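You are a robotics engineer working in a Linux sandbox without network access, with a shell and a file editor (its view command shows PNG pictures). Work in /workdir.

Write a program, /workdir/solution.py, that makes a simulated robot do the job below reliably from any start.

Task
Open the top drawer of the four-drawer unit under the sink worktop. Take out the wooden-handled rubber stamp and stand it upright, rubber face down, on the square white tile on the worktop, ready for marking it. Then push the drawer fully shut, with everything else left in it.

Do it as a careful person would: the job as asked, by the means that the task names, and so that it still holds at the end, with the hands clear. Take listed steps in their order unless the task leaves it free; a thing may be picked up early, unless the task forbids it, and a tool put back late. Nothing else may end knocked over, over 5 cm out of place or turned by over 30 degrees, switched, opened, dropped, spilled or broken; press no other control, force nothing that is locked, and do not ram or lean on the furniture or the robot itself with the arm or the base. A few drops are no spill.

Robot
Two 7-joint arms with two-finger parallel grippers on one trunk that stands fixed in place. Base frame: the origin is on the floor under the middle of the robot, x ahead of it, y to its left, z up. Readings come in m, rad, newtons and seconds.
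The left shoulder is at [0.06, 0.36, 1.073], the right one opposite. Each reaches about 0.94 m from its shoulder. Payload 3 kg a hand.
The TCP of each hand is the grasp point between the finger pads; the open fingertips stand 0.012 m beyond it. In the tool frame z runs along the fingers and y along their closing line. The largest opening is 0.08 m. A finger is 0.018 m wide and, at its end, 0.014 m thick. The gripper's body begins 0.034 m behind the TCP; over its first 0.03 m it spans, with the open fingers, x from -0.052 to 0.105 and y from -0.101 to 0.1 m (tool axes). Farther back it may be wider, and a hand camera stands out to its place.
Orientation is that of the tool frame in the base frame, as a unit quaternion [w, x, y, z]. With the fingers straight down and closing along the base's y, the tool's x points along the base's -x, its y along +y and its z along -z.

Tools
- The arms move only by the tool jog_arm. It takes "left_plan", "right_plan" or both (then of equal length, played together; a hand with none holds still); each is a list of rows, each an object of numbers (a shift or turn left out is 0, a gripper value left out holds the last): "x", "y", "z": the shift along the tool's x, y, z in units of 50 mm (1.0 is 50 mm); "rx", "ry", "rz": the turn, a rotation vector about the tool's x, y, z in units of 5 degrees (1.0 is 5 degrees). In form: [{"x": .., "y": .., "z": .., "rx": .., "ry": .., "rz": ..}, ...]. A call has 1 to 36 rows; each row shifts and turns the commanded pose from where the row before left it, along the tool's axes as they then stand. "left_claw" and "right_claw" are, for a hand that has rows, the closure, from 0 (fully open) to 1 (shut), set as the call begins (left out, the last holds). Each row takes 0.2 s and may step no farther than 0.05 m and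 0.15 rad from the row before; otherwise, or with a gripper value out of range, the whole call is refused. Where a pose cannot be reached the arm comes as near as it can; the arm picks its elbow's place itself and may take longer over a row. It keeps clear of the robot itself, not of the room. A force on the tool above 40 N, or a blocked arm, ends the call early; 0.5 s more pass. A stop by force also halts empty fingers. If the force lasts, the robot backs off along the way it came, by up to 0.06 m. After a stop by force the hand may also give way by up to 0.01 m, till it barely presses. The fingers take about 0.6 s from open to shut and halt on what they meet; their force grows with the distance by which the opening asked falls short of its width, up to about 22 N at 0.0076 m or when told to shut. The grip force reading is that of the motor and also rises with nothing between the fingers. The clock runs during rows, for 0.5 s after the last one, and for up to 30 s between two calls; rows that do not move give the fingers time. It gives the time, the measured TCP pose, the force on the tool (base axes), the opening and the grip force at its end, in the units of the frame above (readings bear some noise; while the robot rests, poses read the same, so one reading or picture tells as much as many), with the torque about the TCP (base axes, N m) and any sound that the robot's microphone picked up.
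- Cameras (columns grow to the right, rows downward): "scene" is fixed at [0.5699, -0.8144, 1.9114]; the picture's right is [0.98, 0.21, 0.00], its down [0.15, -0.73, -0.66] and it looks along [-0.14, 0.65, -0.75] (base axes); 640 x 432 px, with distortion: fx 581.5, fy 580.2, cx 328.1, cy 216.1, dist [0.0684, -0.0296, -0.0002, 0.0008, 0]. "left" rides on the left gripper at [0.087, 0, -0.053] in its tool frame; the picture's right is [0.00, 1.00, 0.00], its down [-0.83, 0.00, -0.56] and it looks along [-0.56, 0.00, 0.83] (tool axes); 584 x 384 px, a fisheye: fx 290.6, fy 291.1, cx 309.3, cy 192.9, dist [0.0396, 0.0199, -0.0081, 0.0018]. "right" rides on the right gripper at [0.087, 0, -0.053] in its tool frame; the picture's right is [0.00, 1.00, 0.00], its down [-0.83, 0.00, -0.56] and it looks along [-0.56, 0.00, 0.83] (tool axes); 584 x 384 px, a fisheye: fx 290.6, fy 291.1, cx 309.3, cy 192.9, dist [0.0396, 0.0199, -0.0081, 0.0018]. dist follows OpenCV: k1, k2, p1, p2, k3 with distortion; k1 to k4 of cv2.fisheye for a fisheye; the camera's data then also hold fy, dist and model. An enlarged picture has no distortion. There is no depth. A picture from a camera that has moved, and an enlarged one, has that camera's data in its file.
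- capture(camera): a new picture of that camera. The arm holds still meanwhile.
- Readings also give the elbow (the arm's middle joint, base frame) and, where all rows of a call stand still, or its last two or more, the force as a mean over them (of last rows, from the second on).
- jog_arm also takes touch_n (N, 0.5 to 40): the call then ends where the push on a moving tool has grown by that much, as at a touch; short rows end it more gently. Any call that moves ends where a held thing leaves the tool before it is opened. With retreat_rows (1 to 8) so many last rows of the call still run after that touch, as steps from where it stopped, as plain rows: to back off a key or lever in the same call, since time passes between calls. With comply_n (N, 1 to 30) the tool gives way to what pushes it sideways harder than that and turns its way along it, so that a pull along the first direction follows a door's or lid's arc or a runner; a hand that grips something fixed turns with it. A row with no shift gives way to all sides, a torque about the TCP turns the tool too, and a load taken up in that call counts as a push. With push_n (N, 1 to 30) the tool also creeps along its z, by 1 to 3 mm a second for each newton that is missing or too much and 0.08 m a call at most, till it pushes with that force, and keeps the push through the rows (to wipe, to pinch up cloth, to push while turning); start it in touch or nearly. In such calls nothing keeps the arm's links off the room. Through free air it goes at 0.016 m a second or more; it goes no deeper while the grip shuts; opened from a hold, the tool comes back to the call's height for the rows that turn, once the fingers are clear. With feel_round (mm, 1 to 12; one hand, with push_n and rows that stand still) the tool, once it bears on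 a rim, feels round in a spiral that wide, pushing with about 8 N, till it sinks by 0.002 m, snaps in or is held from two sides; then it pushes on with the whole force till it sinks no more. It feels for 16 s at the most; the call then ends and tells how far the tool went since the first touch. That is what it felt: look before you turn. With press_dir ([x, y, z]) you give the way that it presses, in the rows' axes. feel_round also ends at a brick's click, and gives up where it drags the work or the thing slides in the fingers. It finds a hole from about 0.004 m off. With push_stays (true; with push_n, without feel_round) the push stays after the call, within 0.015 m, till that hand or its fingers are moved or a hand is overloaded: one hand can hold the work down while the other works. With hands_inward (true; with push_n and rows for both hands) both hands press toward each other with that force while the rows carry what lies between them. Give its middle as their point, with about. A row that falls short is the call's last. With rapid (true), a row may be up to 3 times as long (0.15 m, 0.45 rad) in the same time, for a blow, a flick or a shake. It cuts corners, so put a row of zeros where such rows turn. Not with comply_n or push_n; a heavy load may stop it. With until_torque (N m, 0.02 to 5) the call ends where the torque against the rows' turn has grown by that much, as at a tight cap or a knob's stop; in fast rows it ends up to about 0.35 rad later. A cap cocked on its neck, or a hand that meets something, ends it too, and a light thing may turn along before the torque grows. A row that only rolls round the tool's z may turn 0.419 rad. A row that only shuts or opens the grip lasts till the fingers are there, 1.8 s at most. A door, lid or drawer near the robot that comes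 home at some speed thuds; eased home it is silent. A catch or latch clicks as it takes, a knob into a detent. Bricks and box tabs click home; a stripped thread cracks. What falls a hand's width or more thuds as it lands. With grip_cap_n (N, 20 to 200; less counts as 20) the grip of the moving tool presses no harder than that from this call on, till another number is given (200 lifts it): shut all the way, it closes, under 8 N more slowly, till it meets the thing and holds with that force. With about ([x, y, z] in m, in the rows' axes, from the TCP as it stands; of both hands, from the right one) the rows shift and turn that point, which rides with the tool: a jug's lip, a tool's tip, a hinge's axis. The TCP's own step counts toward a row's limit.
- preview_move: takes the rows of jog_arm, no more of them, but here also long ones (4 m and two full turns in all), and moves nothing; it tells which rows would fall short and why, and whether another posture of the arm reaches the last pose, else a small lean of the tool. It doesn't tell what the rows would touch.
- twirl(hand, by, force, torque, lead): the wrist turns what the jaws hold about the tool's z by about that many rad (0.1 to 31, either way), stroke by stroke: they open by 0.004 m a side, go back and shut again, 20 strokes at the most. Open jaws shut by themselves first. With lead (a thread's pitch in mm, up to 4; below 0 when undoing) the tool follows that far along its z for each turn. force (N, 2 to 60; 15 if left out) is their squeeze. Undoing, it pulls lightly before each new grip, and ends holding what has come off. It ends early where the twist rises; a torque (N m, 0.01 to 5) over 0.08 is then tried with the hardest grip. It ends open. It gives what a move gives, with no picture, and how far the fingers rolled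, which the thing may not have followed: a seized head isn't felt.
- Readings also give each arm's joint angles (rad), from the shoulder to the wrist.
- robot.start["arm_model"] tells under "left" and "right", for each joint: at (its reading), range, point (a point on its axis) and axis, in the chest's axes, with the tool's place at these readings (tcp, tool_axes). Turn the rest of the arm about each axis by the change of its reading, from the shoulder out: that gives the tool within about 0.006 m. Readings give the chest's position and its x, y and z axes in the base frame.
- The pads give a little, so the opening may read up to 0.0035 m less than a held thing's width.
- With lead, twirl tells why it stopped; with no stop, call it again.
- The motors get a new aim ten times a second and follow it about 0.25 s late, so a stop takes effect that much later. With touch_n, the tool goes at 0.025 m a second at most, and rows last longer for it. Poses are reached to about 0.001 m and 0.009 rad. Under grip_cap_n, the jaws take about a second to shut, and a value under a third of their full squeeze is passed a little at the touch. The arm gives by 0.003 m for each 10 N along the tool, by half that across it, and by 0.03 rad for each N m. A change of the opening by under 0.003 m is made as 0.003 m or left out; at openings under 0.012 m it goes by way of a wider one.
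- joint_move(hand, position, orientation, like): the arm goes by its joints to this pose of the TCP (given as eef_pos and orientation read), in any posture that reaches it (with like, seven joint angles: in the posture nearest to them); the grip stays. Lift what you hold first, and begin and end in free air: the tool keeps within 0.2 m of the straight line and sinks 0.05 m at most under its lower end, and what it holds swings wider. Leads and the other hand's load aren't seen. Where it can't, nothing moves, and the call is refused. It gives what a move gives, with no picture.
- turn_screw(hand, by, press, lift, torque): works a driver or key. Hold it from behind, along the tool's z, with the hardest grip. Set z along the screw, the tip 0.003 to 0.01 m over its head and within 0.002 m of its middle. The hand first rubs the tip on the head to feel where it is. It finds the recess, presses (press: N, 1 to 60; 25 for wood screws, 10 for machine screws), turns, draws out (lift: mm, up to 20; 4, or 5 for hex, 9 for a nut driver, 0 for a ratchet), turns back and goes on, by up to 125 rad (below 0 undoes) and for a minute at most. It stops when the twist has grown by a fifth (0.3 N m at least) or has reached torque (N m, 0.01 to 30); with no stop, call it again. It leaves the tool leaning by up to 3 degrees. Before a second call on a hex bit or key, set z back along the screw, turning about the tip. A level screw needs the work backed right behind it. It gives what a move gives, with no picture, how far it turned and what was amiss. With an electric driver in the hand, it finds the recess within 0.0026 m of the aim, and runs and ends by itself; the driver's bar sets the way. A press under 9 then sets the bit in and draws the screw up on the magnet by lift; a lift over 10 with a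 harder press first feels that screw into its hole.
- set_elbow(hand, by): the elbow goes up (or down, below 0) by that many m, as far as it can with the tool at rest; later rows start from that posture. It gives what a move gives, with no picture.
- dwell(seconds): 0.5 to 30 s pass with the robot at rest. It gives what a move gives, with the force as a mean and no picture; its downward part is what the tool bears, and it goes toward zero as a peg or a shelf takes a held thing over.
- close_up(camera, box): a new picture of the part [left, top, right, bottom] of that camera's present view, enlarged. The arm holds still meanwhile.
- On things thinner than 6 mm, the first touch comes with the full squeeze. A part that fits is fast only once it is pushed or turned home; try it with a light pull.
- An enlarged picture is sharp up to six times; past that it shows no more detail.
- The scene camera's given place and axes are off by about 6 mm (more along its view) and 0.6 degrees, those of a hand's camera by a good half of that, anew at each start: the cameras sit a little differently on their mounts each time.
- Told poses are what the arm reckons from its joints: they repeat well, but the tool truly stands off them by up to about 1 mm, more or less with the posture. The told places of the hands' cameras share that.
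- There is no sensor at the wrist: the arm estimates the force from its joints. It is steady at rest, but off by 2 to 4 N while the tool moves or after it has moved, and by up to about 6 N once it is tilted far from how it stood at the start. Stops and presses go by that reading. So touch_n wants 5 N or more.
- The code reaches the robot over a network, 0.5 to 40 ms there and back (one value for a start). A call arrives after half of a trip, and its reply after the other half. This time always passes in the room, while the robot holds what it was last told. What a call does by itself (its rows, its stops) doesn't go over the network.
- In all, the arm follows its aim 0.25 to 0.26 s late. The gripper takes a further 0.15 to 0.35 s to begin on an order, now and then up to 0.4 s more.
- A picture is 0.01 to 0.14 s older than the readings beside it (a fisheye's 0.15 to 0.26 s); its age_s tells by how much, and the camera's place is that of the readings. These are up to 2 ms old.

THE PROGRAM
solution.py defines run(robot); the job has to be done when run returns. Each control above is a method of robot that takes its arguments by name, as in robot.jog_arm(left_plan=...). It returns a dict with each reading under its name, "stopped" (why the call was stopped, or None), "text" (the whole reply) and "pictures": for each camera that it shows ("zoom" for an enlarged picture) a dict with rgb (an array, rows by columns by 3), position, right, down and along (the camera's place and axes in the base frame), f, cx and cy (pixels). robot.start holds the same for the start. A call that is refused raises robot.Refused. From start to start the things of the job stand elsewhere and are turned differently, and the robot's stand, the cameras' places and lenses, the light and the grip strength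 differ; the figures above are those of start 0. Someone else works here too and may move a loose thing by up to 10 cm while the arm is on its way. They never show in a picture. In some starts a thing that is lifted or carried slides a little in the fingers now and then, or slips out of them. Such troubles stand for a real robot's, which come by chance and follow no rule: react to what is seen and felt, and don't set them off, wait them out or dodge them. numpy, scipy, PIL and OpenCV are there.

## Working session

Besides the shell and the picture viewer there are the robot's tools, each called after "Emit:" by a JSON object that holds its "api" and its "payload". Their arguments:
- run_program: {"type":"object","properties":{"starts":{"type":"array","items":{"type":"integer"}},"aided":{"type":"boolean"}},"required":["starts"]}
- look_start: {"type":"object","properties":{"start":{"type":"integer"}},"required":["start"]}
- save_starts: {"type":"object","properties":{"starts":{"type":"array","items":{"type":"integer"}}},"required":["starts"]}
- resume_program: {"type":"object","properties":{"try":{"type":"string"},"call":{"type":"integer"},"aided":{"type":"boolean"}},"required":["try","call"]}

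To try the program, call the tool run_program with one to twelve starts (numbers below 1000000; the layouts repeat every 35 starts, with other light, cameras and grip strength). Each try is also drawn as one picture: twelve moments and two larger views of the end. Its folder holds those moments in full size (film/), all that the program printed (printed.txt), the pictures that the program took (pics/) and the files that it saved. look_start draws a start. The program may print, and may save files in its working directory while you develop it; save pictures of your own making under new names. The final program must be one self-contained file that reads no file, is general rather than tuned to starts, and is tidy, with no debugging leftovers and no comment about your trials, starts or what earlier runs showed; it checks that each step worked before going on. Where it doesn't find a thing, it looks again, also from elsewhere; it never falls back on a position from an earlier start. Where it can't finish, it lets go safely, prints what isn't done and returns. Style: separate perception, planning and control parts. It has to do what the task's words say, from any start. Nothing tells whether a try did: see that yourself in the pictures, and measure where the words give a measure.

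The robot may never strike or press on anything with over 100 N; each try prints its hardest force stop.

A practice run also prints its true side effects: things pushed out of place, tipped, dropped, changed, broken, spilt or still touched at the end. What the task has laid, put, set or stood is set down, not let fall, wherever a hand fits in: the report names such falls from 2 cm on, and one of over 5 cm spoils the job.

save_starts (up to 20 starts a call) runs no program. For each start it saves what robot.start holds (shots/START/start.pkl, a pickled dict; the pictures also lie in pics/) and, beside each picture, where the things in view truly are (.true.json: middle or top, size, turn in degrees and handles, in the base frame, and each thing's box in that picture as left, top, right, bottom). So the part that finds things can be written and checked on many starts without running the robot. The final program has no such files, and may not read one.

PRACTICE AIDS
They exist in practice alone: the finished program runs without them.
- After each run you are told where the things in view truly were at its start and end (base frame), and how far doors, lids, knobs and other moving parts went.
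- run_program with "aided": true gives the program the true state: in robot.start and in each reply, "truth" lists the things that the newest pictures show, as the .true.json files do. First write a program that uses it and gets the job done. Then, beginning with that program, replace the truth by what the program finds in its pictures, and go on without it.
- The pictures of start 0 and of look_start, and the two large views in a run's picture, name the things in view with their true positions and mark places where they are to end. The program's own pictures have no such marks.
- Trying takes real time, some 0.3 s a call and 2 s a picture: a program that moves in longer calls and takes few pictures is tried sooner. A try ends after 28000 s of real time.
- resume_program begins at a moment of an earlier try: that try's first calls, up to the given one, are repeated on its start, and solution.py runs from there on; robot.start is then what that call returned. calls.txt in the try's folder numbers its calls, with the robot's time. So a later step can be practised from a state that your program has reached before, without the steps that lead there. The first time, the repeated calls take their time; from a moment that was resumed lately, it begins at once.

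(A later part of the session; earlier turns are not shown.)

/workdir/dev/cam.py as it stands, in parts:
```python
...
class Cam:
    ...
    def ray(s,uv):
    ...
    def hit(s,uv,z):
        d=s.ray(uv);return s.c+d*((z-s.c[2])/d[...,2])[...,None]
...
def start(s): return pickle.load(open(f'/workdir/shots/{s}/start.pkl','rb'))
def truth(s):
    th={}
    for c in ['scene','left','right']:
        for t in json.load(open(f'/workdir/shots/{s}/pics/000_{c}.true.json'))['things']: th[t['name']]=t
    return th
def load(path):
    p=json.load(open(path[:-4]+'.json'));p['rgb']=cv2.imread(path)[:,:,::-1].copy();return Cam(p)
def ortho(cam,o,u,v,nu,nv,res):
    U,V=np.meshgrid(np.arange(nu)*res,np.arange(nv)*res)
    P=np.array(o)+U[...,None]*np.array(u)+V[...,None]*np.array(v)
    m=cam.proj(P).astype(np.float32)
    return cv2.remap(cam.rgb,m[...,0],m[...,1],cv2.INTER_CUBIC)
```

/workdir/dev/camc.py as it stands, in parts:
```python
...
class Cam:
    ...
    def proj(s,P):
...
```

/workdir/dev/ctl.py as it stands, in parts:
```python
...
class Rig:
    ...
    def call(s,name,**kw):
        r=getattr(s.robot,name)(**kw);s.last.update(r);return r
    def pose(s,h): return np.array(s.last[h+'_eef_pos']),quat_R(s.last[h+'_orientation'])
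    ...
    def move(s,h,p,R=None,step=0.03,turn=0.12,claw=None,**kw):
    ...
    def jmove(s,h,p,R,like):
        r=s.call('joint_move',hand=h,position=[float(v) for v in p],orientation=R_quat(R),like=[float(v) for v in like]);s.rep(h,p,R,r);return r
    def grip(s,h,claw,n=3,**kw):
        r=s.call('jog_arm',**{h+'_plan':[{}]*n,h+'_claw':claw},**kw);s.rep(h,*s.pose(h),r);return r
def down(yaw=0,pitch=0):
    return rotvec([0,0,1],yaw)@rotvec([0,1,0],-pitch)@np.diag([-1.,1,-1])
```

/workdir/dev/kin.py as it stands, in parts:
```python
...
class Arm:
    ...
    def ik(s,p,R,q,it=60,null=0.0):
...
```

View /tmp/a.png

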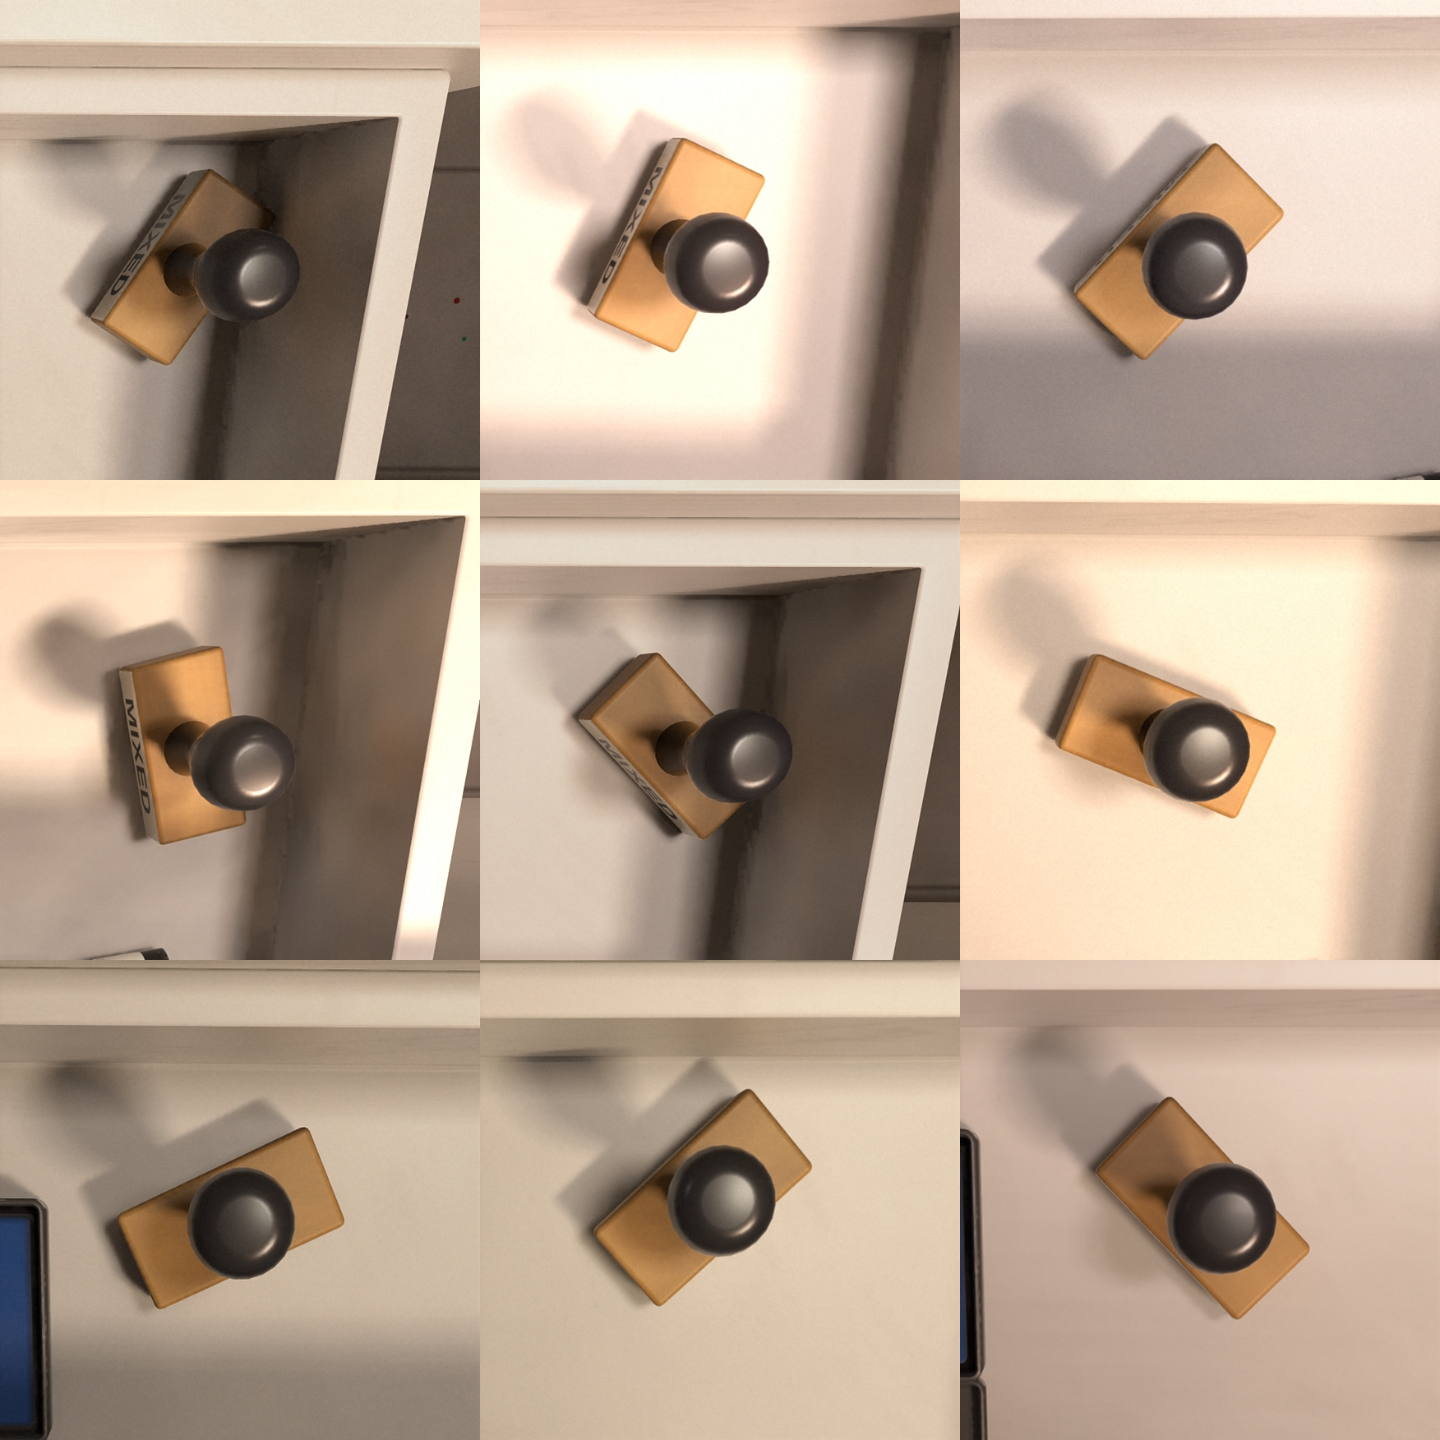

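View /tmp/b.png

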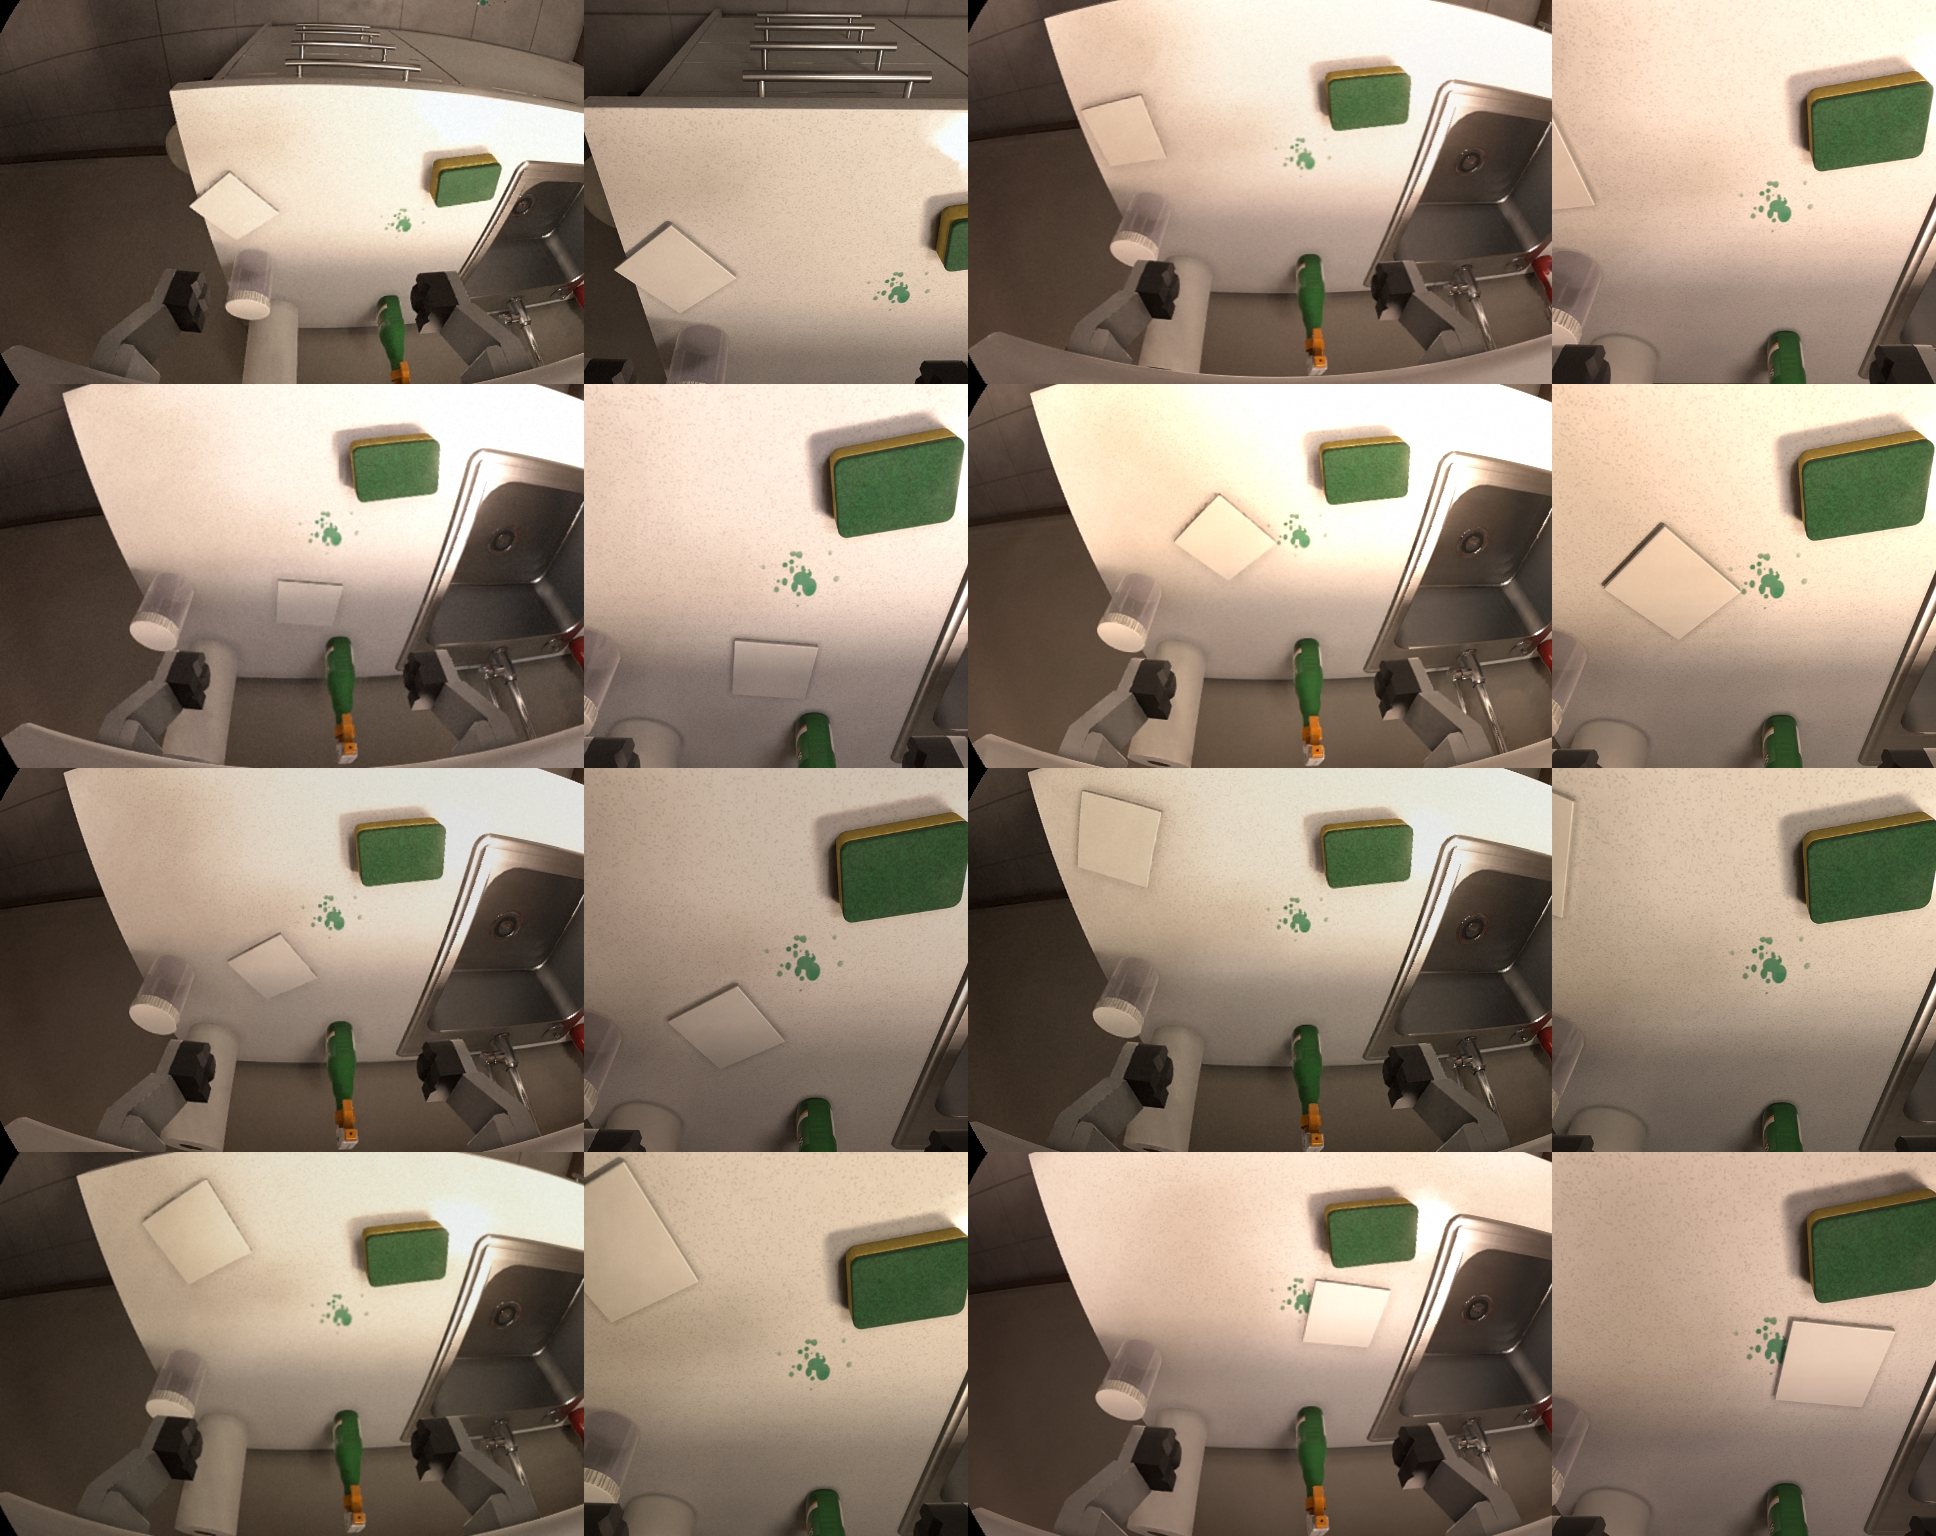

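```bash
cd /workdir/dev; cat > e4.py <<'E'
def run(robot):
    np.set_printoptions(precision=3,suppress=True,linewidth=200)
    g=Rig(robot);st=robot.start;log={};print(list(st.keys()))
    aL=Arm(st,'left');Z=np.array([0,0,1.])
    S=np.array([0.587,0.126,0.767])
    Ct=np.array([[0,1,0],[-0.83,0,-0.56],[-0.56,0,0.83]]);Ct/=np.linalg.norm(Ct,axis=1)[:,None]
    def shot(tag,cam,P,w):
        c=Cam(g.call('capture',camera=cam)['pictures'][cam]);u,v=c.proj(P)
        res=g.call('close_up',camera=cam,box=[int(u-w),int(v-w),int(u+w),int(v+w)]);log[tag]=dict(pic=res['pictures']['zoom'],full=c.rgb,pose=g.pose('right'),truth=res.get('truth'))
    g.move('right',S+Z*0.15,down(0),claw=0.35)
    shot('above','right',S+Z*0.06,70)
    r=g.move('right',S+Z*0.064,down(0),touch_n=6)
    shot('open','right',S+Z*0.06,90)
    r=g.grip('right',1.0);print(r['right_finger_gap'],r['right_grip_force'],r['right_force'])
    shot('shut','right',S+Z*0.06,90)
    r=g.move('right',S+Z*0.2);print(r['right_finger_gap'],r['right_grip_force'],r['right_force'])
    r=g.move('right',[0.5,0.0,1.1],down(np.radians(21)))
    along=np.array([0,-1.,0]);right=np.array([1.,0,0]);dn=np.cross(along,right)
    R=np.array([right,dn,along]).T@Ct
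    p=np.array([0.5,0.28,1.07])-R@np.array([0.087,0,-0.053])
    q,e=aL.ik(p,R,[ 0.682,-0.445,-0.215,2.375,0.993,0.943,-1.616],null=1.0)
    g.jmove('left',p,R,q)
    shot('s0','left',[0.5,0,1.08],60)
    r=g.move('right',[0.5,0.0,1.1],down(np.radians(21-90)))
    shot('s1','left',[0.5,0,1.08],60)
    r=g.move('right',[0.5,-0.1,1.1],down(0))
    p=np.array([0.56,0.48,0.93])-R@np.array([0.087,0,-0.053])
    g.move('left',g.pose('left')[0]+[0,0.2,0]);g.move('left',p,R)
    shot('dr','left',[0.56,0.25,0.85],120)
    g.move('right',[0.75,-0.05,1.05],down(0))
    shot('carry','right',[0.857,-0.095,0.917],80)
    pickle.dump(log,open('log.pkl','wb'))
E
cat camc.py kin.py ctl.py e4.py > ../solution.py; python3 ../solution.py
```

```text
(no output)
```

Emit:
{"api": "resume_program", "payload": {"try": "004_start9", "call": 23, "aided": true}}

```text
start 9: the program crashed; ended at 36 s after 6 calls; force stops 0; side effects: none; picture: runs/006_start9/film.png
truly, at the start (base frame, m): top worktop drawer middle [1.026, 0.063, 0.788], slid to 0.0 (shut 0.0, open 0.475); blank tile middle [0.857, -0.095, 0.913], turned 41.0 degrees; sponge middle [0.898, 0.22, 0.926]
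truly, at the end (base frame, m): top worktop drawer middle [0.706, 0.063, 0.788], slid to 0.3201 (shut 0.0, open 0.475); rubber stamp middle [0.587, 0.126, 0.804], turned 69.0 degrees; blank tile middle [0.857, -0.095, 0.913], turned 41.0 degrees; marker pen middle [0.684, 0.124, 0.777], turned -80.0 degrees; ink pad middle [0.624, -0.026, 0.776], turned -90.0 degrees; pencil middle [0.774, 0.124, 0.771], turned -95.0 degrees; masking tape middle [0.844, -0.026, 0.78], turned 180.0 degrees; sponge middle [0.898, 0.22, 0.926]
truly, parts that move: top worktop drawer slides from 0 (shut) to 475 (open) mm: 0 at the start, 0 to 320.1 on the way, 320.1 at the end; second worktop drawer slides from 0 (shut) to 475 (open) mm: 0 at the start, 0 to 0 on the way, 0 at the end; third worktop drawer slides from 0 (shut) to 475 (open) mm: 0 at the start, 0 to 0 on the way, 0 at the end
['stopped', 'text', 'clock', 'left_eef_pos', 'left_orientation', 'left_force', 'left_wrist_torque', 'left_finger_gap', 'left_grip_force', 'left_joint angles', 'left_elbow', 'right_eef_pos', 'right_orientation', 'right_force', 'right_wrist_torque', 'right_finger_gap', 'right_grip_force', 'right_joint angles', 'right_elbow', 'chest position', 'chest axes', '4.79 times; it has an f, cx and cy of its own', 'truth', 'pictures', 'arm_model']
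Traceback (most recent call last):
  File "solution.py", line 117, in run
    shot('open','right',S+Z*0.06,90)
    ~~~~^^^^^^^^^^^^^^^^^^^^^^^^^^^^
  File "solution.py", line 113, in shot
    res=g.call('close_up',camera=cam,box=[int(u-w),int(v-w),int(u+w),int(v+w)]);log[tag]=dict(pic=res['pictures']['zoom'],full=c.rgb,pose=g.pose('right'),truth=res.get('truth'))
  File "solution.py", line 78, in call
    r=getattr(s.robot,name)(**kw);s.last.update(r);return r
Refused: 400 is not a number from 0 to 384
```

```bash
cd /workdir/dev; sed -i 's/u,v=c.proj(P)$/u,v=np.clip(c.proj(P),w,[584-w,384-w])/; s/;print(list(st.keys()))//' e4.py; cat camc.py kin.py ctl.py e4.py > ../solution.py; python3 ../solution.py
```

```text
(no output)
```

Emit:
{"api": "resume_program", "payload": {"try": "004_start9", "call": 23, "aided": true}}

```text
start 9: the program ran to its end; ended at 57 s after 25 calls; force stops 0; side effects: stamp is still touched; picture: runs/007_start9/film.png
truly, at the start (base frame, m): top worktop drawer middle [1.026, 0.063, 0.788], slid to 0.0 (shut 0.0, open 0.475); blank tile middle [0.857, -0.095, 0.913], turned 41.0 degrees; sponge middle [0.898, 0.22, 0.926]
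truly, at the end (base frame, m): top worktop drawer middle [0.706, 0.063, 0.788], slid to 0.3201 (shut 0.0, open 0.475); rubber stamp middle [0.75, -0.05, 1.023], turned 69.0 degrees; blank tile middle [0.857, -0.095, 0.913], turned 41.0 degrees; masking tape middle [0.844, -0.026, 0.78], turned 180.0 degrees; ink pad middle [0.624, -0.026, 0.776], turned -90.0 degrees; marker pen middle [0.684, 0.124, 0.777], turned -80.0 degrees; sponge middle [0.898, 0.22, 0.926]; pencil middle [0.774, 0.124, 0.771], turned -95.0 degrees; storage jar lid middle [1.098, -0.1, 1.004], turned -90.0 degrees; storage jar middle [1.098, -0.1, 0.96], turned -90.0 degrees
truly, parts that move: top worktop drawer slides from 0 (shut) to 475 (open) mm: 0 at the start, 0 to 320.1 on the way, 320.1 at the end
0.0252 41.3 [-0.7, 0.7, -0.5]
0.0252 41.3 [0.1, 1.2, -0.5]
```

```bash
cd /workdir/dev; cat >> cam.py <<'E'
def grid(im,x0,y0,res,step,col=(0,255,0),sx=1,sy=1):
    im=im.copy();H,W=im.shape[:2]
    for k in range(-200,200):
        x=int(round((k*step-x0)*sx/res))
        if 0<=x<W: im[::8,x]=col;cv2.putText(im,'%g'%round(k*step*100,2),(x-8,12),0,0.35,col)
        y=int(round((k*step-y0)*sy/res))
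        if 0<=y<H: im[y,::8]=col;cv2.putText(im,'%g'%round(k*step*100,2),(0,y+4),0,0.35,col)
    return im
E
python3 - <<'E'
from cam import *
L=pickle.load(open('../runs/007_start9/log.pkl','rb'));ims=[]
for k in ['s0','s1']:
    c=Cam(L[k]['pic']);p,R=L[k]['pose']
    ims.append(grid(ortho(c,p+[-0.05,0,0.03],[1,0,0],[0,0,-1],500,500,0.0002),-0.05,0.03,0.0002,0.01,sy=-1))
c=Cam(L['dr']['pic'])
ims.append(grid(ortho(c,[0.44,0.063+0.19,0.92],[1,0,0],[0,0,-1],500,500,0.0004),0.44,0.92,0.0004,0.02,sy=-1))
ims+= [cv2.resize(L[k]['pic']['rgb'],(500,500)) for k in ['above','shut','carry']]
cv2.imwrite('/tmp/a.png',np.vstack([np.hstack(ims[:3]),np.hstack(ims[3:])])[:,:,::-1])
# drawer from above
ims=[]
L=pickle.load(open('../runs/004_start9/log.pkl','rb'));c=Cam(L['d']['pic']);print(c.c)
for z in[0.767,0.85]:
    ims.append(grid(ortho(c,[0.46-0.02,0.063-0.24,z],[0,1,0],[1,0,0],800,500,0.0006),-0.24,-0.02,0.0006,0.02,(255,0,0)))
cv2.imwrite('/tmp/b.png',np.hstack(ims)[:,:,::-1])
E
```

```text
[0.5637 0.0621 1.1299]
```

View /tmp/a.png

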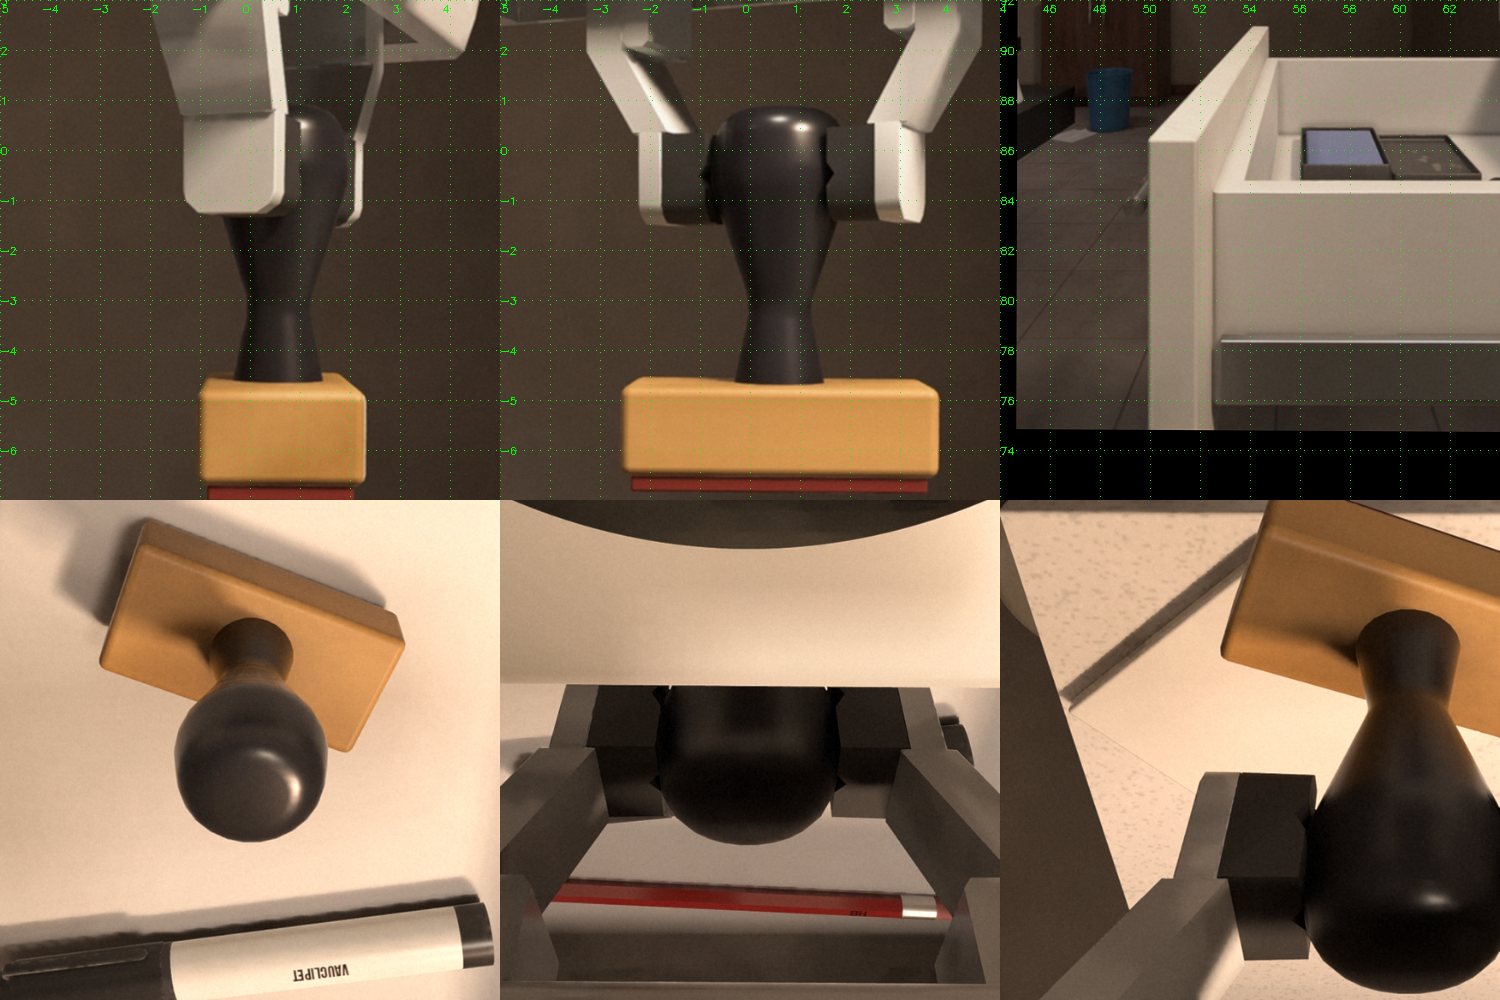

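View /tmp/b.png

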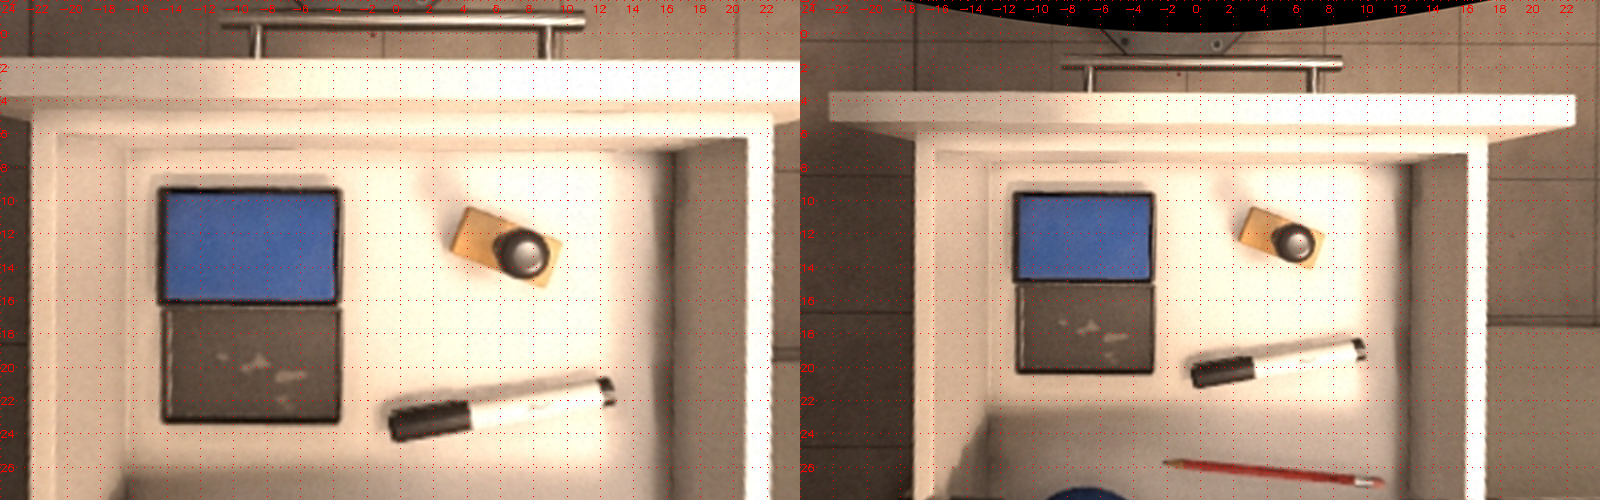

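```bash
cd /workdir/dev
python3 - <<'E'
from cam import *
def tri(obs):
    A=np.zeros((3,3));b=np.zeros(3)
    for s,uv in obs:
        c=Cam(start(s)['pictures']['scene']);h=np.array(truth(s)['top worktop drawer']['handles'][0]);h[2]=0
        d=c.ray(np.array(uv,float));M=np.eye(3)-np.outer(d,d);A+=M;b+=M@(c.c-h)
    return np.linalg.solve(A,b)
c=Cam(start(12)['pictures']['scene']);print('mast',c.hit(np.array([137.,213]),0.74))
# shelf: front top corner at its right end is seen in 18 ; front edge in 6
c=Cam(start(18)['pictures']['scene']);h=np.array([0.63,-0.086,0])
c6=Cam(start(6)['pictures']['scene']);h6=np.array([0.53,0.013,0])
print(c.c-h,c6.c-h6)
for z in[1.3,1.35,1.4,1.45,1.5]:
    print(z,c.hit(np.array([[566.,963-864],[478,0]]),z)-h,c6.hit(np.array([[153.,922-864],[0,1130-864]]),z)-h6)
E
```

```text
mast [-0.1827319   0.01875513  0.74      ]
[-0.2269 -1.2475  2.0259] [-0.1993  1.0876  2.3067]
1.3 [[0.51334058 0.11666736 1.3       ]
 [0.5002175  0.91199913 1.3       ]] [[ 0.45175522 -0.29674585  1.3       ]
 [ 0.54949903  0.45083258  1.3       ]]
1.35 [[0.4623528  0.0227035  1.35      ]
 [0.45013364 0.76325281 1.35      ]] [[ 0.41941911 -0.22798922  1.35      ]
 [ 0.51230825  0.48245905  1.35      ]]
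1.4 [[ 0.41136502 -0.07126036  1.4       ]
 [ 0.40004978  0.61450648  1.4       ]] [[ 0.387083   -0.1592326   1.4       ]
 [ 0.47511748  0.51408553  1.4       ]]
1.45 [[ 0.36037725 -0.16522423  1.45      ]
 [ 0.34996592  0.46576016  1.45      ]] [[ 0.35474689 -0.09047598  1.45      ]
 [ 0.43792671  0.545712    1.45      ]]
1.5 [[ 0.30938947 -0.25918809  1.5       ]
 [ 0.29988205  0.31701384  1.5       ]] [[ 0.32241078 -0.02171935  1.5       ]
 [ 0.40073594  0.57733847  1.5       ]]
```

```bash
mkdir -p /workdir/dev/src; cd /workdir/dev/src; cat > a_head.py <<'E'
"""Take the rubber stamp from the top drawer, stand it on the tile and shut the drawer.

Perception finds the counter, the tile, the stamp and the clutter in the hand cameras'
pictures. Planning picks arms, grips and paths that are in reach and clear of the room.
Control plays them and checks every step. Lengths are in m and angles in rad.
"""
import itertools
from collections import namedtuple

import cv2
import numpy as np
from scipy import ndimage, optimize
from scipy.spatial.transform import Rotation

HANDS = ("right", "left")
UP = np.array([0.0, 0.0, 1.0])

# Sizes of the furniture, in the counter frame: its origin is on the floor under the middle
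# of the shut top drawer's handle, x runs into the counter and y to the left along it.
# A box is (lower corner, upper corner).
WORKTOP_Z = 0.91
WORKTOP_END = -0.235
SINK_RIM = 0.255
BAR_Z, BAR_RADIUS, BAR_HALF = 0.805, 0.006, 0.098
DRAWER_FLOOR, DRAWER_HALF, DRAWER_FRONT = 0.767, 0.16, 0.07
WORKTOP = ((0.0, WORKTOP_END, 0.88), (0.63, 1.6, WORKTOP_Z))
FITTINGS = (
    WORKTOP,
    ((0.04, WORKTOP_END, 0.0), (0.63, 1.6, 0.735)),     # carcass under the top drawer
    ((0.04, 0.21, 0.0), (0.63, 1.6, 0.88)),             # cupboard beside it
    ((0.04, WORKTOP_END, 0.0), (0.63, -0.21, 0.88)),    # end panel
    ((-0.01, -0.1, 0.2), (0.04, 0.1, 0.668)),           # handles of the lower drawers
    ((0.62, -2.0, 0.0), (0.8, 2.0, 2.5)),               # wall
    ((0.37, -0.15, 1.36), (0.63, 1.6, 1.7)),            # shelf
    ((0.3, 0.35, 0.9), (0.63, 0.7, 1.3)),               # tap
)
DRAWER_PANEL = ((0.04, -0.21, 0.73), (0.058, 0.21, 0.872))
DRAWER_HANDLE = ((-BAR_RADIUS, -BAR_HALF, BAR_Z - BAR_RADIUS), (0.04, BAR_HALF, BAR_Z + BAR_RADIUS))
DRAWER_BODY = (
    DRAWER_PANEL,
    ((0.058, -0.172, 0.755), (DRAWER_FRONT, 0.172, 0.845)),
    ((0.058, DRAWER_HALF, 0.755), (0.55, 0.172, 0.845)),
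    ((0.058, -0.172, 0.755), (0.55, -DRAWER_HALF, 0.845)),
)
DRAWER_BOTTOM = ((0.058, -0.172, 0.7), (0.55, 0.172, DRAWER_FLOOR))

TILE_SIDE = 0.1
TILE_Z = WORKTOP_Z + 0.007

# The stamp's frame has its origin in the middle of the rubber face, x along the block's
# long side and z up the handle.
STAMP_BLOCK = ((-0.03, -0.015, 0.003), (0.03, 0.015, 0.021))
STAMP_PROFILE = ((0.021, 0.0085), (0.036, 0.006), (0.052, 0.0113), (0.061, 0.0134),
                 (0.068, 0.0128), (0.072, 0.0105), (0.074, 0.007))     # height, radius
KNOB_HEIGHT, KNOB_RADIUS = 0.061, 0.0135

# The robot: its platform and mast in the base frame, a hand in its tool frame.
ROBOT_BODY = (((-0.25, -0.5, 0.7), (0.17, 0.5, 0.74)), ((-0.25, -0.05, 0.74), (-0.14, 0.05, 1.9)))
PALM = ((-0.026, -0.102, -0.112), (0.026, 0.102, -0.034))
HAND_BODY = (
    PALM,
    ((-0.054, -0.018, -0.083), (-0.026, 0.018, -0.044)),
    ((0.026, -0.007, -0.1), (0.08, 0.007, -0.068)),       # camera stalk
    ((0.076, -0.015, -0.085), (0.112, 0.015, -0.049)),    # camera
    ((-0.036, -0.093, -0.153), (0.036, -0.03, -0.112)),
)
PAD_AHEAD, TIP_AHEAD = 0.003, 0.012     # of the TCP: the pads' middle, the fingertips
MAX_GAP = 0.08


class Failure(Exception):
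    """A step did not work."""


# ======================================================================================
# Geometry
# ======================================================================================

class Pose(namedtuple("Pose", "p R")):
    """A frame: its origin and its axes (as columns)."""

    def out(self, points):
        """Points of this frame, told in its parent's."""
        return np.asarray(points, float) @ self.R.T + self.p

    def into(self, points):
        """Points of the parent frame, told in this one."""
        return (np.asarray(points, float) - self.p) @ self.R

    def times(self, other):
        return Pose(self.out(other.p), self.R @ other.R)

    def inverse(self):
        return Pose(-self.p @ self.R, self.R.T)

    def shifted(self, by):
        return Pose(self.p + by, self.R)

    def toward(self, other, share):
        turn = rotation_vector(self.R.T @ other.R)
        return Pose(self.p + share * (other.p - self.p), self.R @ rotation(share * turn))

    def apart(self, other):
        """Distance and angle to another pose."""
        return (np.linalg.norm(other.p - self.p),
                np.linalg.norm(rotation_vector(self.R.T @ other.R)))


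def rotation(vector):
    return Rotation.from_rotvec(vector).as_matrix()


def rotation_vector(matrix):
    return Rotation.from_matrix(matrix).as_rotvec()


def about_z(angle):
    return rotation([0.0, 0.0, angle])


def level_pose(x, y, z, yaw):
    return Pose(np.array([x, y, z], float), about_z(yaw))


def heading(vector):
    return np.arctan2(vector[1], vector[0])


def fingers_down(yaw=0.0, lean=0.0):
    """Tool axes with the fingers down; a positive lean swings them away from the camera."""
    return about_z(yaw) @ rotation([0.0, -lean, 0.0]) @ np.diag([-1.0, 1.0, -1.0])


def box_corners(box, grow=0.0):
    low, high = np.array(box[0]) - grow, np.array(box[1]) + grow
    return np.array(list(itertools.product(*zip(low, high))))


def box_surface(box, spacing):
    """A lattice of points on a box's faces."""
    axes = [np.linspace(a, b, int(np.ceil((b - a) / spacing)) + 1) for a, b in zip(*box)]
    points = np.stack(np.meshgrid(*axes), -1).reshape(-1, 3)
    return points[(np.isclose(points, box[0]) | np.isclose(points, box[1])).any(1)]


def box_distance(points, box):
    """Signed distance from points to a box."""
    beyond = np.maximum(np.array(box[0], points.dtype) - points, points - np.array(box[1], points.dtype))
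    outside = np.maximum(beyond, 0)
    return np.sqrt(np.einsum("...i,...i", outside, outside)) + np.minimum(beyond.max(-1), 0)


def slid_out(box, opening):
    """A box of the drawer, with the drawer open by so much."""
    return tuple((x - opening, y, z) for x, y, z in box)


def finger_boxes(gap):
    """The two fingertips, then the two finger roots, in the tool frame."""
    boxes = []
    for near, far, back, front in ((0.0, 0.014, -0.006, TIP_AHEAD), (0.008, 0.028, -0.034, -0.006)):
        for side in (1, -1):
            low, high = sorted((side * (gap / 2 + near), side * (gap / 2 + far)))
            boxes.append(((-0.01, low, back), (0.01, high, front)))
    return boxes


E
cat > b1_view.py <<'E'
# ======================================================================================
# Perception
# ======================================================================================

class Grid:
    """A level raster in some frame; rows run along its x and columns along its y."""

    def __init__(self, frame, xs, ys, z, step):
        self.frame, self.z, self.step = frame, z, step
        self.x, self.y = np.arange(*xs, step), np.arange(*ys, step)
        self.shape = (len(self.x), len(self.y))

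    def local(self, rows, columns):
        rows, columns = np.broadcast_arrays(rows, columns)
        return np.stack([self.x[0] + rows * self.step, self.y[0] + columns * self.step,
                         np.full(rows.shape, self.z)], -1)

    def points(self):
        return self.frame.out(self.local(*np.indices(self.shape)))


class View:
    """One picture of a hand's camera, with the geometry of its rays.

    mount is the correction to the told camera pose (a shift and a rotation vector in the
    camera's axes). It is shared by all views of that camera.
    """

    def __init__(self, picture, tool, gap, mount):
        self.rgb = np.asarray(picture["rgb"])
        u, _, vt = np.linalg.svd(np.array([picture[k] for k in ("right", "down", "along")], float).T)
        self.told = Pose(np.array(picture["position"], float), u @ vt)
        self.focal = np.array([picture["f"], picture.get("fy", picture["f"])], float)
        self.centre = np.array([picture["cx"], picture["cy"]], float)
        self.fisheye = np.array(picture["dist"], float) if picture.get("model") == "fisheye" else None
        self.tool, self.gap, self.mount = tool, gap, mount
        self.size = np.array(self.rgb.shape[1::-1])

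    def camera(self, mount=None):
        mount = self.mount if mount is None else mount
        return self.told.times(Pose(mount[:3], rotation(mount[3:])))

    def _stretch(self, angle):
        return np.polyval([*self.fisheye[::-1], 1.0], angle * angle)

    def project(self, points):
        return self.project_own(self.camera().into(points))

    def project_own(self, local):
        """Pixels of points given in the camera's own axes."""
        if self.fisheye is None:
            flat = local[..., :2] / np.maximum(local[..., 2:], 1e-3)
        else:
            radius = np.maximum(np.linalg.norm(local[..., :2], axis=-1, keepdims=True), 1e-9)
            angle = np.arctan2(radius, local[..., 2:])
            flat = local[..., :2] / radius * angle * self._stretch(angle)
        return flat * self.focal + self.centre

    def own_rays(self, pixels):
        flat = (np.asarray(pixels, float) - self.centre) / self.focal
        if self.fisheye is None:
            rays = np.concatenate([flat, np.ones_like(flat[..., :1])], -1)
            return rays / np.linalg.norm(rays, axis=-1, keepdims=True)
        angle = radius = np.maximum(np.linalg.norm(flat, axis=-1, keepdims=True), 1e-9)
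        for _ in range(8):
            angle = radius / self._stretch(angle)
        return np.concatenate([flat / radius * np.sin(angle), np.cos(angle)], -1)

    def at_height(self, pixels, z, mount=None):
        """Where the rays of these pixels meet a level plane."""
        camera = self.camera(mount)
        rays = self.own_rays(pixels) @ camera.R.T
        return camera.p + rays * (z - camera.p[2]) / np.minimum(rays[..., 2:], -1e-3)

    def usable(self, hidden=()):
        """Mask of the pixels not covered by the hand itself or by the (frame, box) pairs given."""
        mask = np.ones(self.rgb.shape[:2], np.uint8)
        own = [(self.tool, box) for box in (PALM, *finger_boxes(self.gap))]
        for frame, box in [*own, *hidden]:
            grown = (np.array(box[0]) - 0.004, np.array(box[1]) + 0.004)
            local = self.camera().into(frame.out(box_surface(grown, 0.03)))
            local = local[local[:, 2] > 0.01]
            if len(local) < 3:
                continue
            pixels = np.clip(self.project_own(local), -2e4, 2e4)
            cv2.fillConvexPoly(mask, cv2.convexHull(pixels.astype(np.int32)), 0)
        if self.fisheye is not None:
            rows, columns = np.indices(mask.shape)
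            mask[np.hypot(columns - self.centre[0], rows - self.centre[1]) > 1.08 * self.focal[0]] = 0
        return mask

    def sample(self, points, hidden=()):
        """Colours at a raster of points, and where they are really seen."""
        pixels = self.project(points).astype(np.float32)
        colours = cv2.remap(self.rgb.astype(np.float32), pixels, None, cv2.INTER_LINEAR,
                            borderMode=cv2.BORDER_REPLICATE)
        return colours, cv2.remap(self.usable(hidden), pixels, None, cv2.INTER_NEAREST) > 0


def blur(image, sigma):
    return cv2.GaussianBlur(image.astype(np.float32), (0, 0), sigma)


def shrunk(mask, by):
    return ndimage.minimum_filter(mask, 2 * by + 1)


def turned_raster(image, angle):
    """A raster seen in axes turned by angle about its middle, and the map back to its (column, row)."""
    middle = ((image.shape[1] - 1) / 2, (image.shape[0] - 1) / 2)
    back = cv2.getRotationMatrix2D(middle, np.degrees(angle), 1.0)
    flags = cv2.INTER_LINEAR | cv2.WARP_INVERSE_MAP
    return cv2.warpAffine(image, back, image.shape[1::-1], flags=flags), back


def find_counter(views):
    """The counter frame, roughly, from the bright worktop's front right corner; or None."""
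    grid = Grid(level_pose(0, 0, 0, 0), (0.0, 1.4), (-0.7, 0.7), WORKTOP_Z, 0.004)
    slopes, weight = np.zeros((2, *grid.shape), np.float32), np.zeros(grid.shape, np.float32)
    for view in views:
        colours, seen = view.sample(grid.points())
        grey = blur((colours.mean(2) / 255) ** 2, 1.5)
        seen = shrunk(seen, 3)
        slopes += np.gradient(grey) * seen
        weight += seen
    slopes /= np.maximum(weight, 1)
    best = (0.0, None)
    for yaw in np.radians(np.arange(-80, 81, 1.5)):
        c, s = np.cos(yaw), np.sin(yaw)
        inward, back = turned_raster(np.clip((c * slopes[0] + s * slopes[1]) / 0.1, -1, 1), yaw)
        leftward, _ = turned_raster(np.clip((c * slopes[1] - s * slopes[0]) / 0.1, -1, 1), yaw)
        front = cv2.blur(inward, (110, 1), anchor=(0, 0), borderType=cv2.BORDER_CONSTANT)
        end = cv2.blur(leftward, (1, 70), anchor=(0, 0), borderType=cv2.BORDER_CONSTANT)
        score = np.maximum(front, 0) * np.maximum(end, 0)
        row, column = np.unravel_index(score.argmax(), score.shape)
        if score[row, column] > best[0]:
            corner = grid.local(*(back @ [column, row, 1])[::-1])
            best = (score[row, column], level_pose(*corner[:2], 0.0, yaw))
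    if best[0] < 0.15:
        return None
    return best[1].times(level_pose(0, -WORKTOP_END, 0, 0))


E
cd ..; cat > tp1.py <<'E'
import time
from cam import start,truth
exec(open('src/a_head.py').read()+open('src/b1_view.py').read().replace('if best[0] < 0.15','print("%.2f"%best[0],end=" ")\n    if best[0] < 0.15'))
for s in range(35):
    d=start(s);dr=truth(s)['top worktop drawer'];h=np.array(dr['handles'][0]);n=np.array(dr['axis'])
    vs=[View(d['pictures'][k],Pose(np.array(d[k+'_eef_pos']),Rotation.from_quat(np.roll(d[k+'_orientation'],-1)).as_matrix()),0.08,np.zeros(6)) for k in HANDS]
    t=time.time();f=find_counter(vs)
    print(s,None if f is None else (np.round((f.p-h)[:2]*1e3),round(np.degrees(heading(f.R[:,0])-heading(-n)),1)),end=' | ' if s%3!=2 else '\n')
print(time.time()-t)
E
python3 tp1.py
```

```text
0.69 0 (array([ -9., 343.]), np.float64(-90.5)) | 0.94 1 (array([ 5., -1.]), np.float64(-0.5)) | 0.99 2 (array([1., 5.]), np.float64(-0.5))
0.98 3 (array([-2., 10.]), np.float64(-0.5)) | 1.00 4 (array([-2.,  3.]), np.float64(-0.5)) | 0.51 5 (array([3., 4.]), np.float64(-0.5))
0.80 6 (array([ 6., -1.]), np.float64(-0.5)) | 1.00 7 (array([1., 2.]), np.float64(-0.5)) | 0.92 8 (array([-4.,  1.]), np.float64(-0.5))
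0.60 9 (array([-7.,  3.]), np.float64(-0.5)) | 0.99 10 (array([2., 3.]), np.float64(-0.5)) | 0.91 11 (array([-2.,  3.]), np.float64(-0.5))
0.63 12 (array([-17., 344.]), np.float64(-89.0)) | 0.84 13 (array([-4.,  0.]), np.float64(-0.5)) | 0.98 14 (array([-4.,  9.]), np.float64(-0.5))
0.65 15 (array([-18., 347.]), np.float64(-89.0)) | 1.00 16 (array([0., 2.]), np.float64(-0.5)) | 0.75 17 (array([-6., -0.]), np.float64(-0.5))
0.98 18 (array([-3.,  6.]), np.float64(-0.5)) | 0.99 19 (array([-2.,  2.]), np.float64(-0.5)) | 0.92 20 (array([-8.,  8.]), np.float64(-0.5))
1.00 21 (array([-0.,  1.]), np.float64(-0.5)) | 0.82 22 (array([ 1., -2.]), np.float64(-0.5)) | 1.00 23 (array([1., 4.]), np.float64(-0.5))
1.00 24 (array([-2.,  3.]), np.float64(-0.5)) | 1.00 25 (array([-7., -2.]), np.float64(-0.5)) | 0.99 26 (array([-2., -3.]), np.float64(1.0))
0.51 27 (array([-6.,  2.]), np.float64(-0.5)) | 0.99 28 (array([-4.,  5.]), np.float64(-0.5)) | 1.00 29 (array([-8., -5.]), np.float64(-0.5))
0.99 30 (array([1., 1.]), np.float64(-0.5)) | 1.00 31 (array([-0.,  1.]), np.float64(-0.5)) | 0.33 32 (array([-2., -7.]), np.float64(-0.5))
0.61 33 (array([-14., 345.]), np.float64(-89.0)) | 0.97 34 (array([-8.,  4.]), np.float64(-0.5)) | 0.33553123474121094
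```

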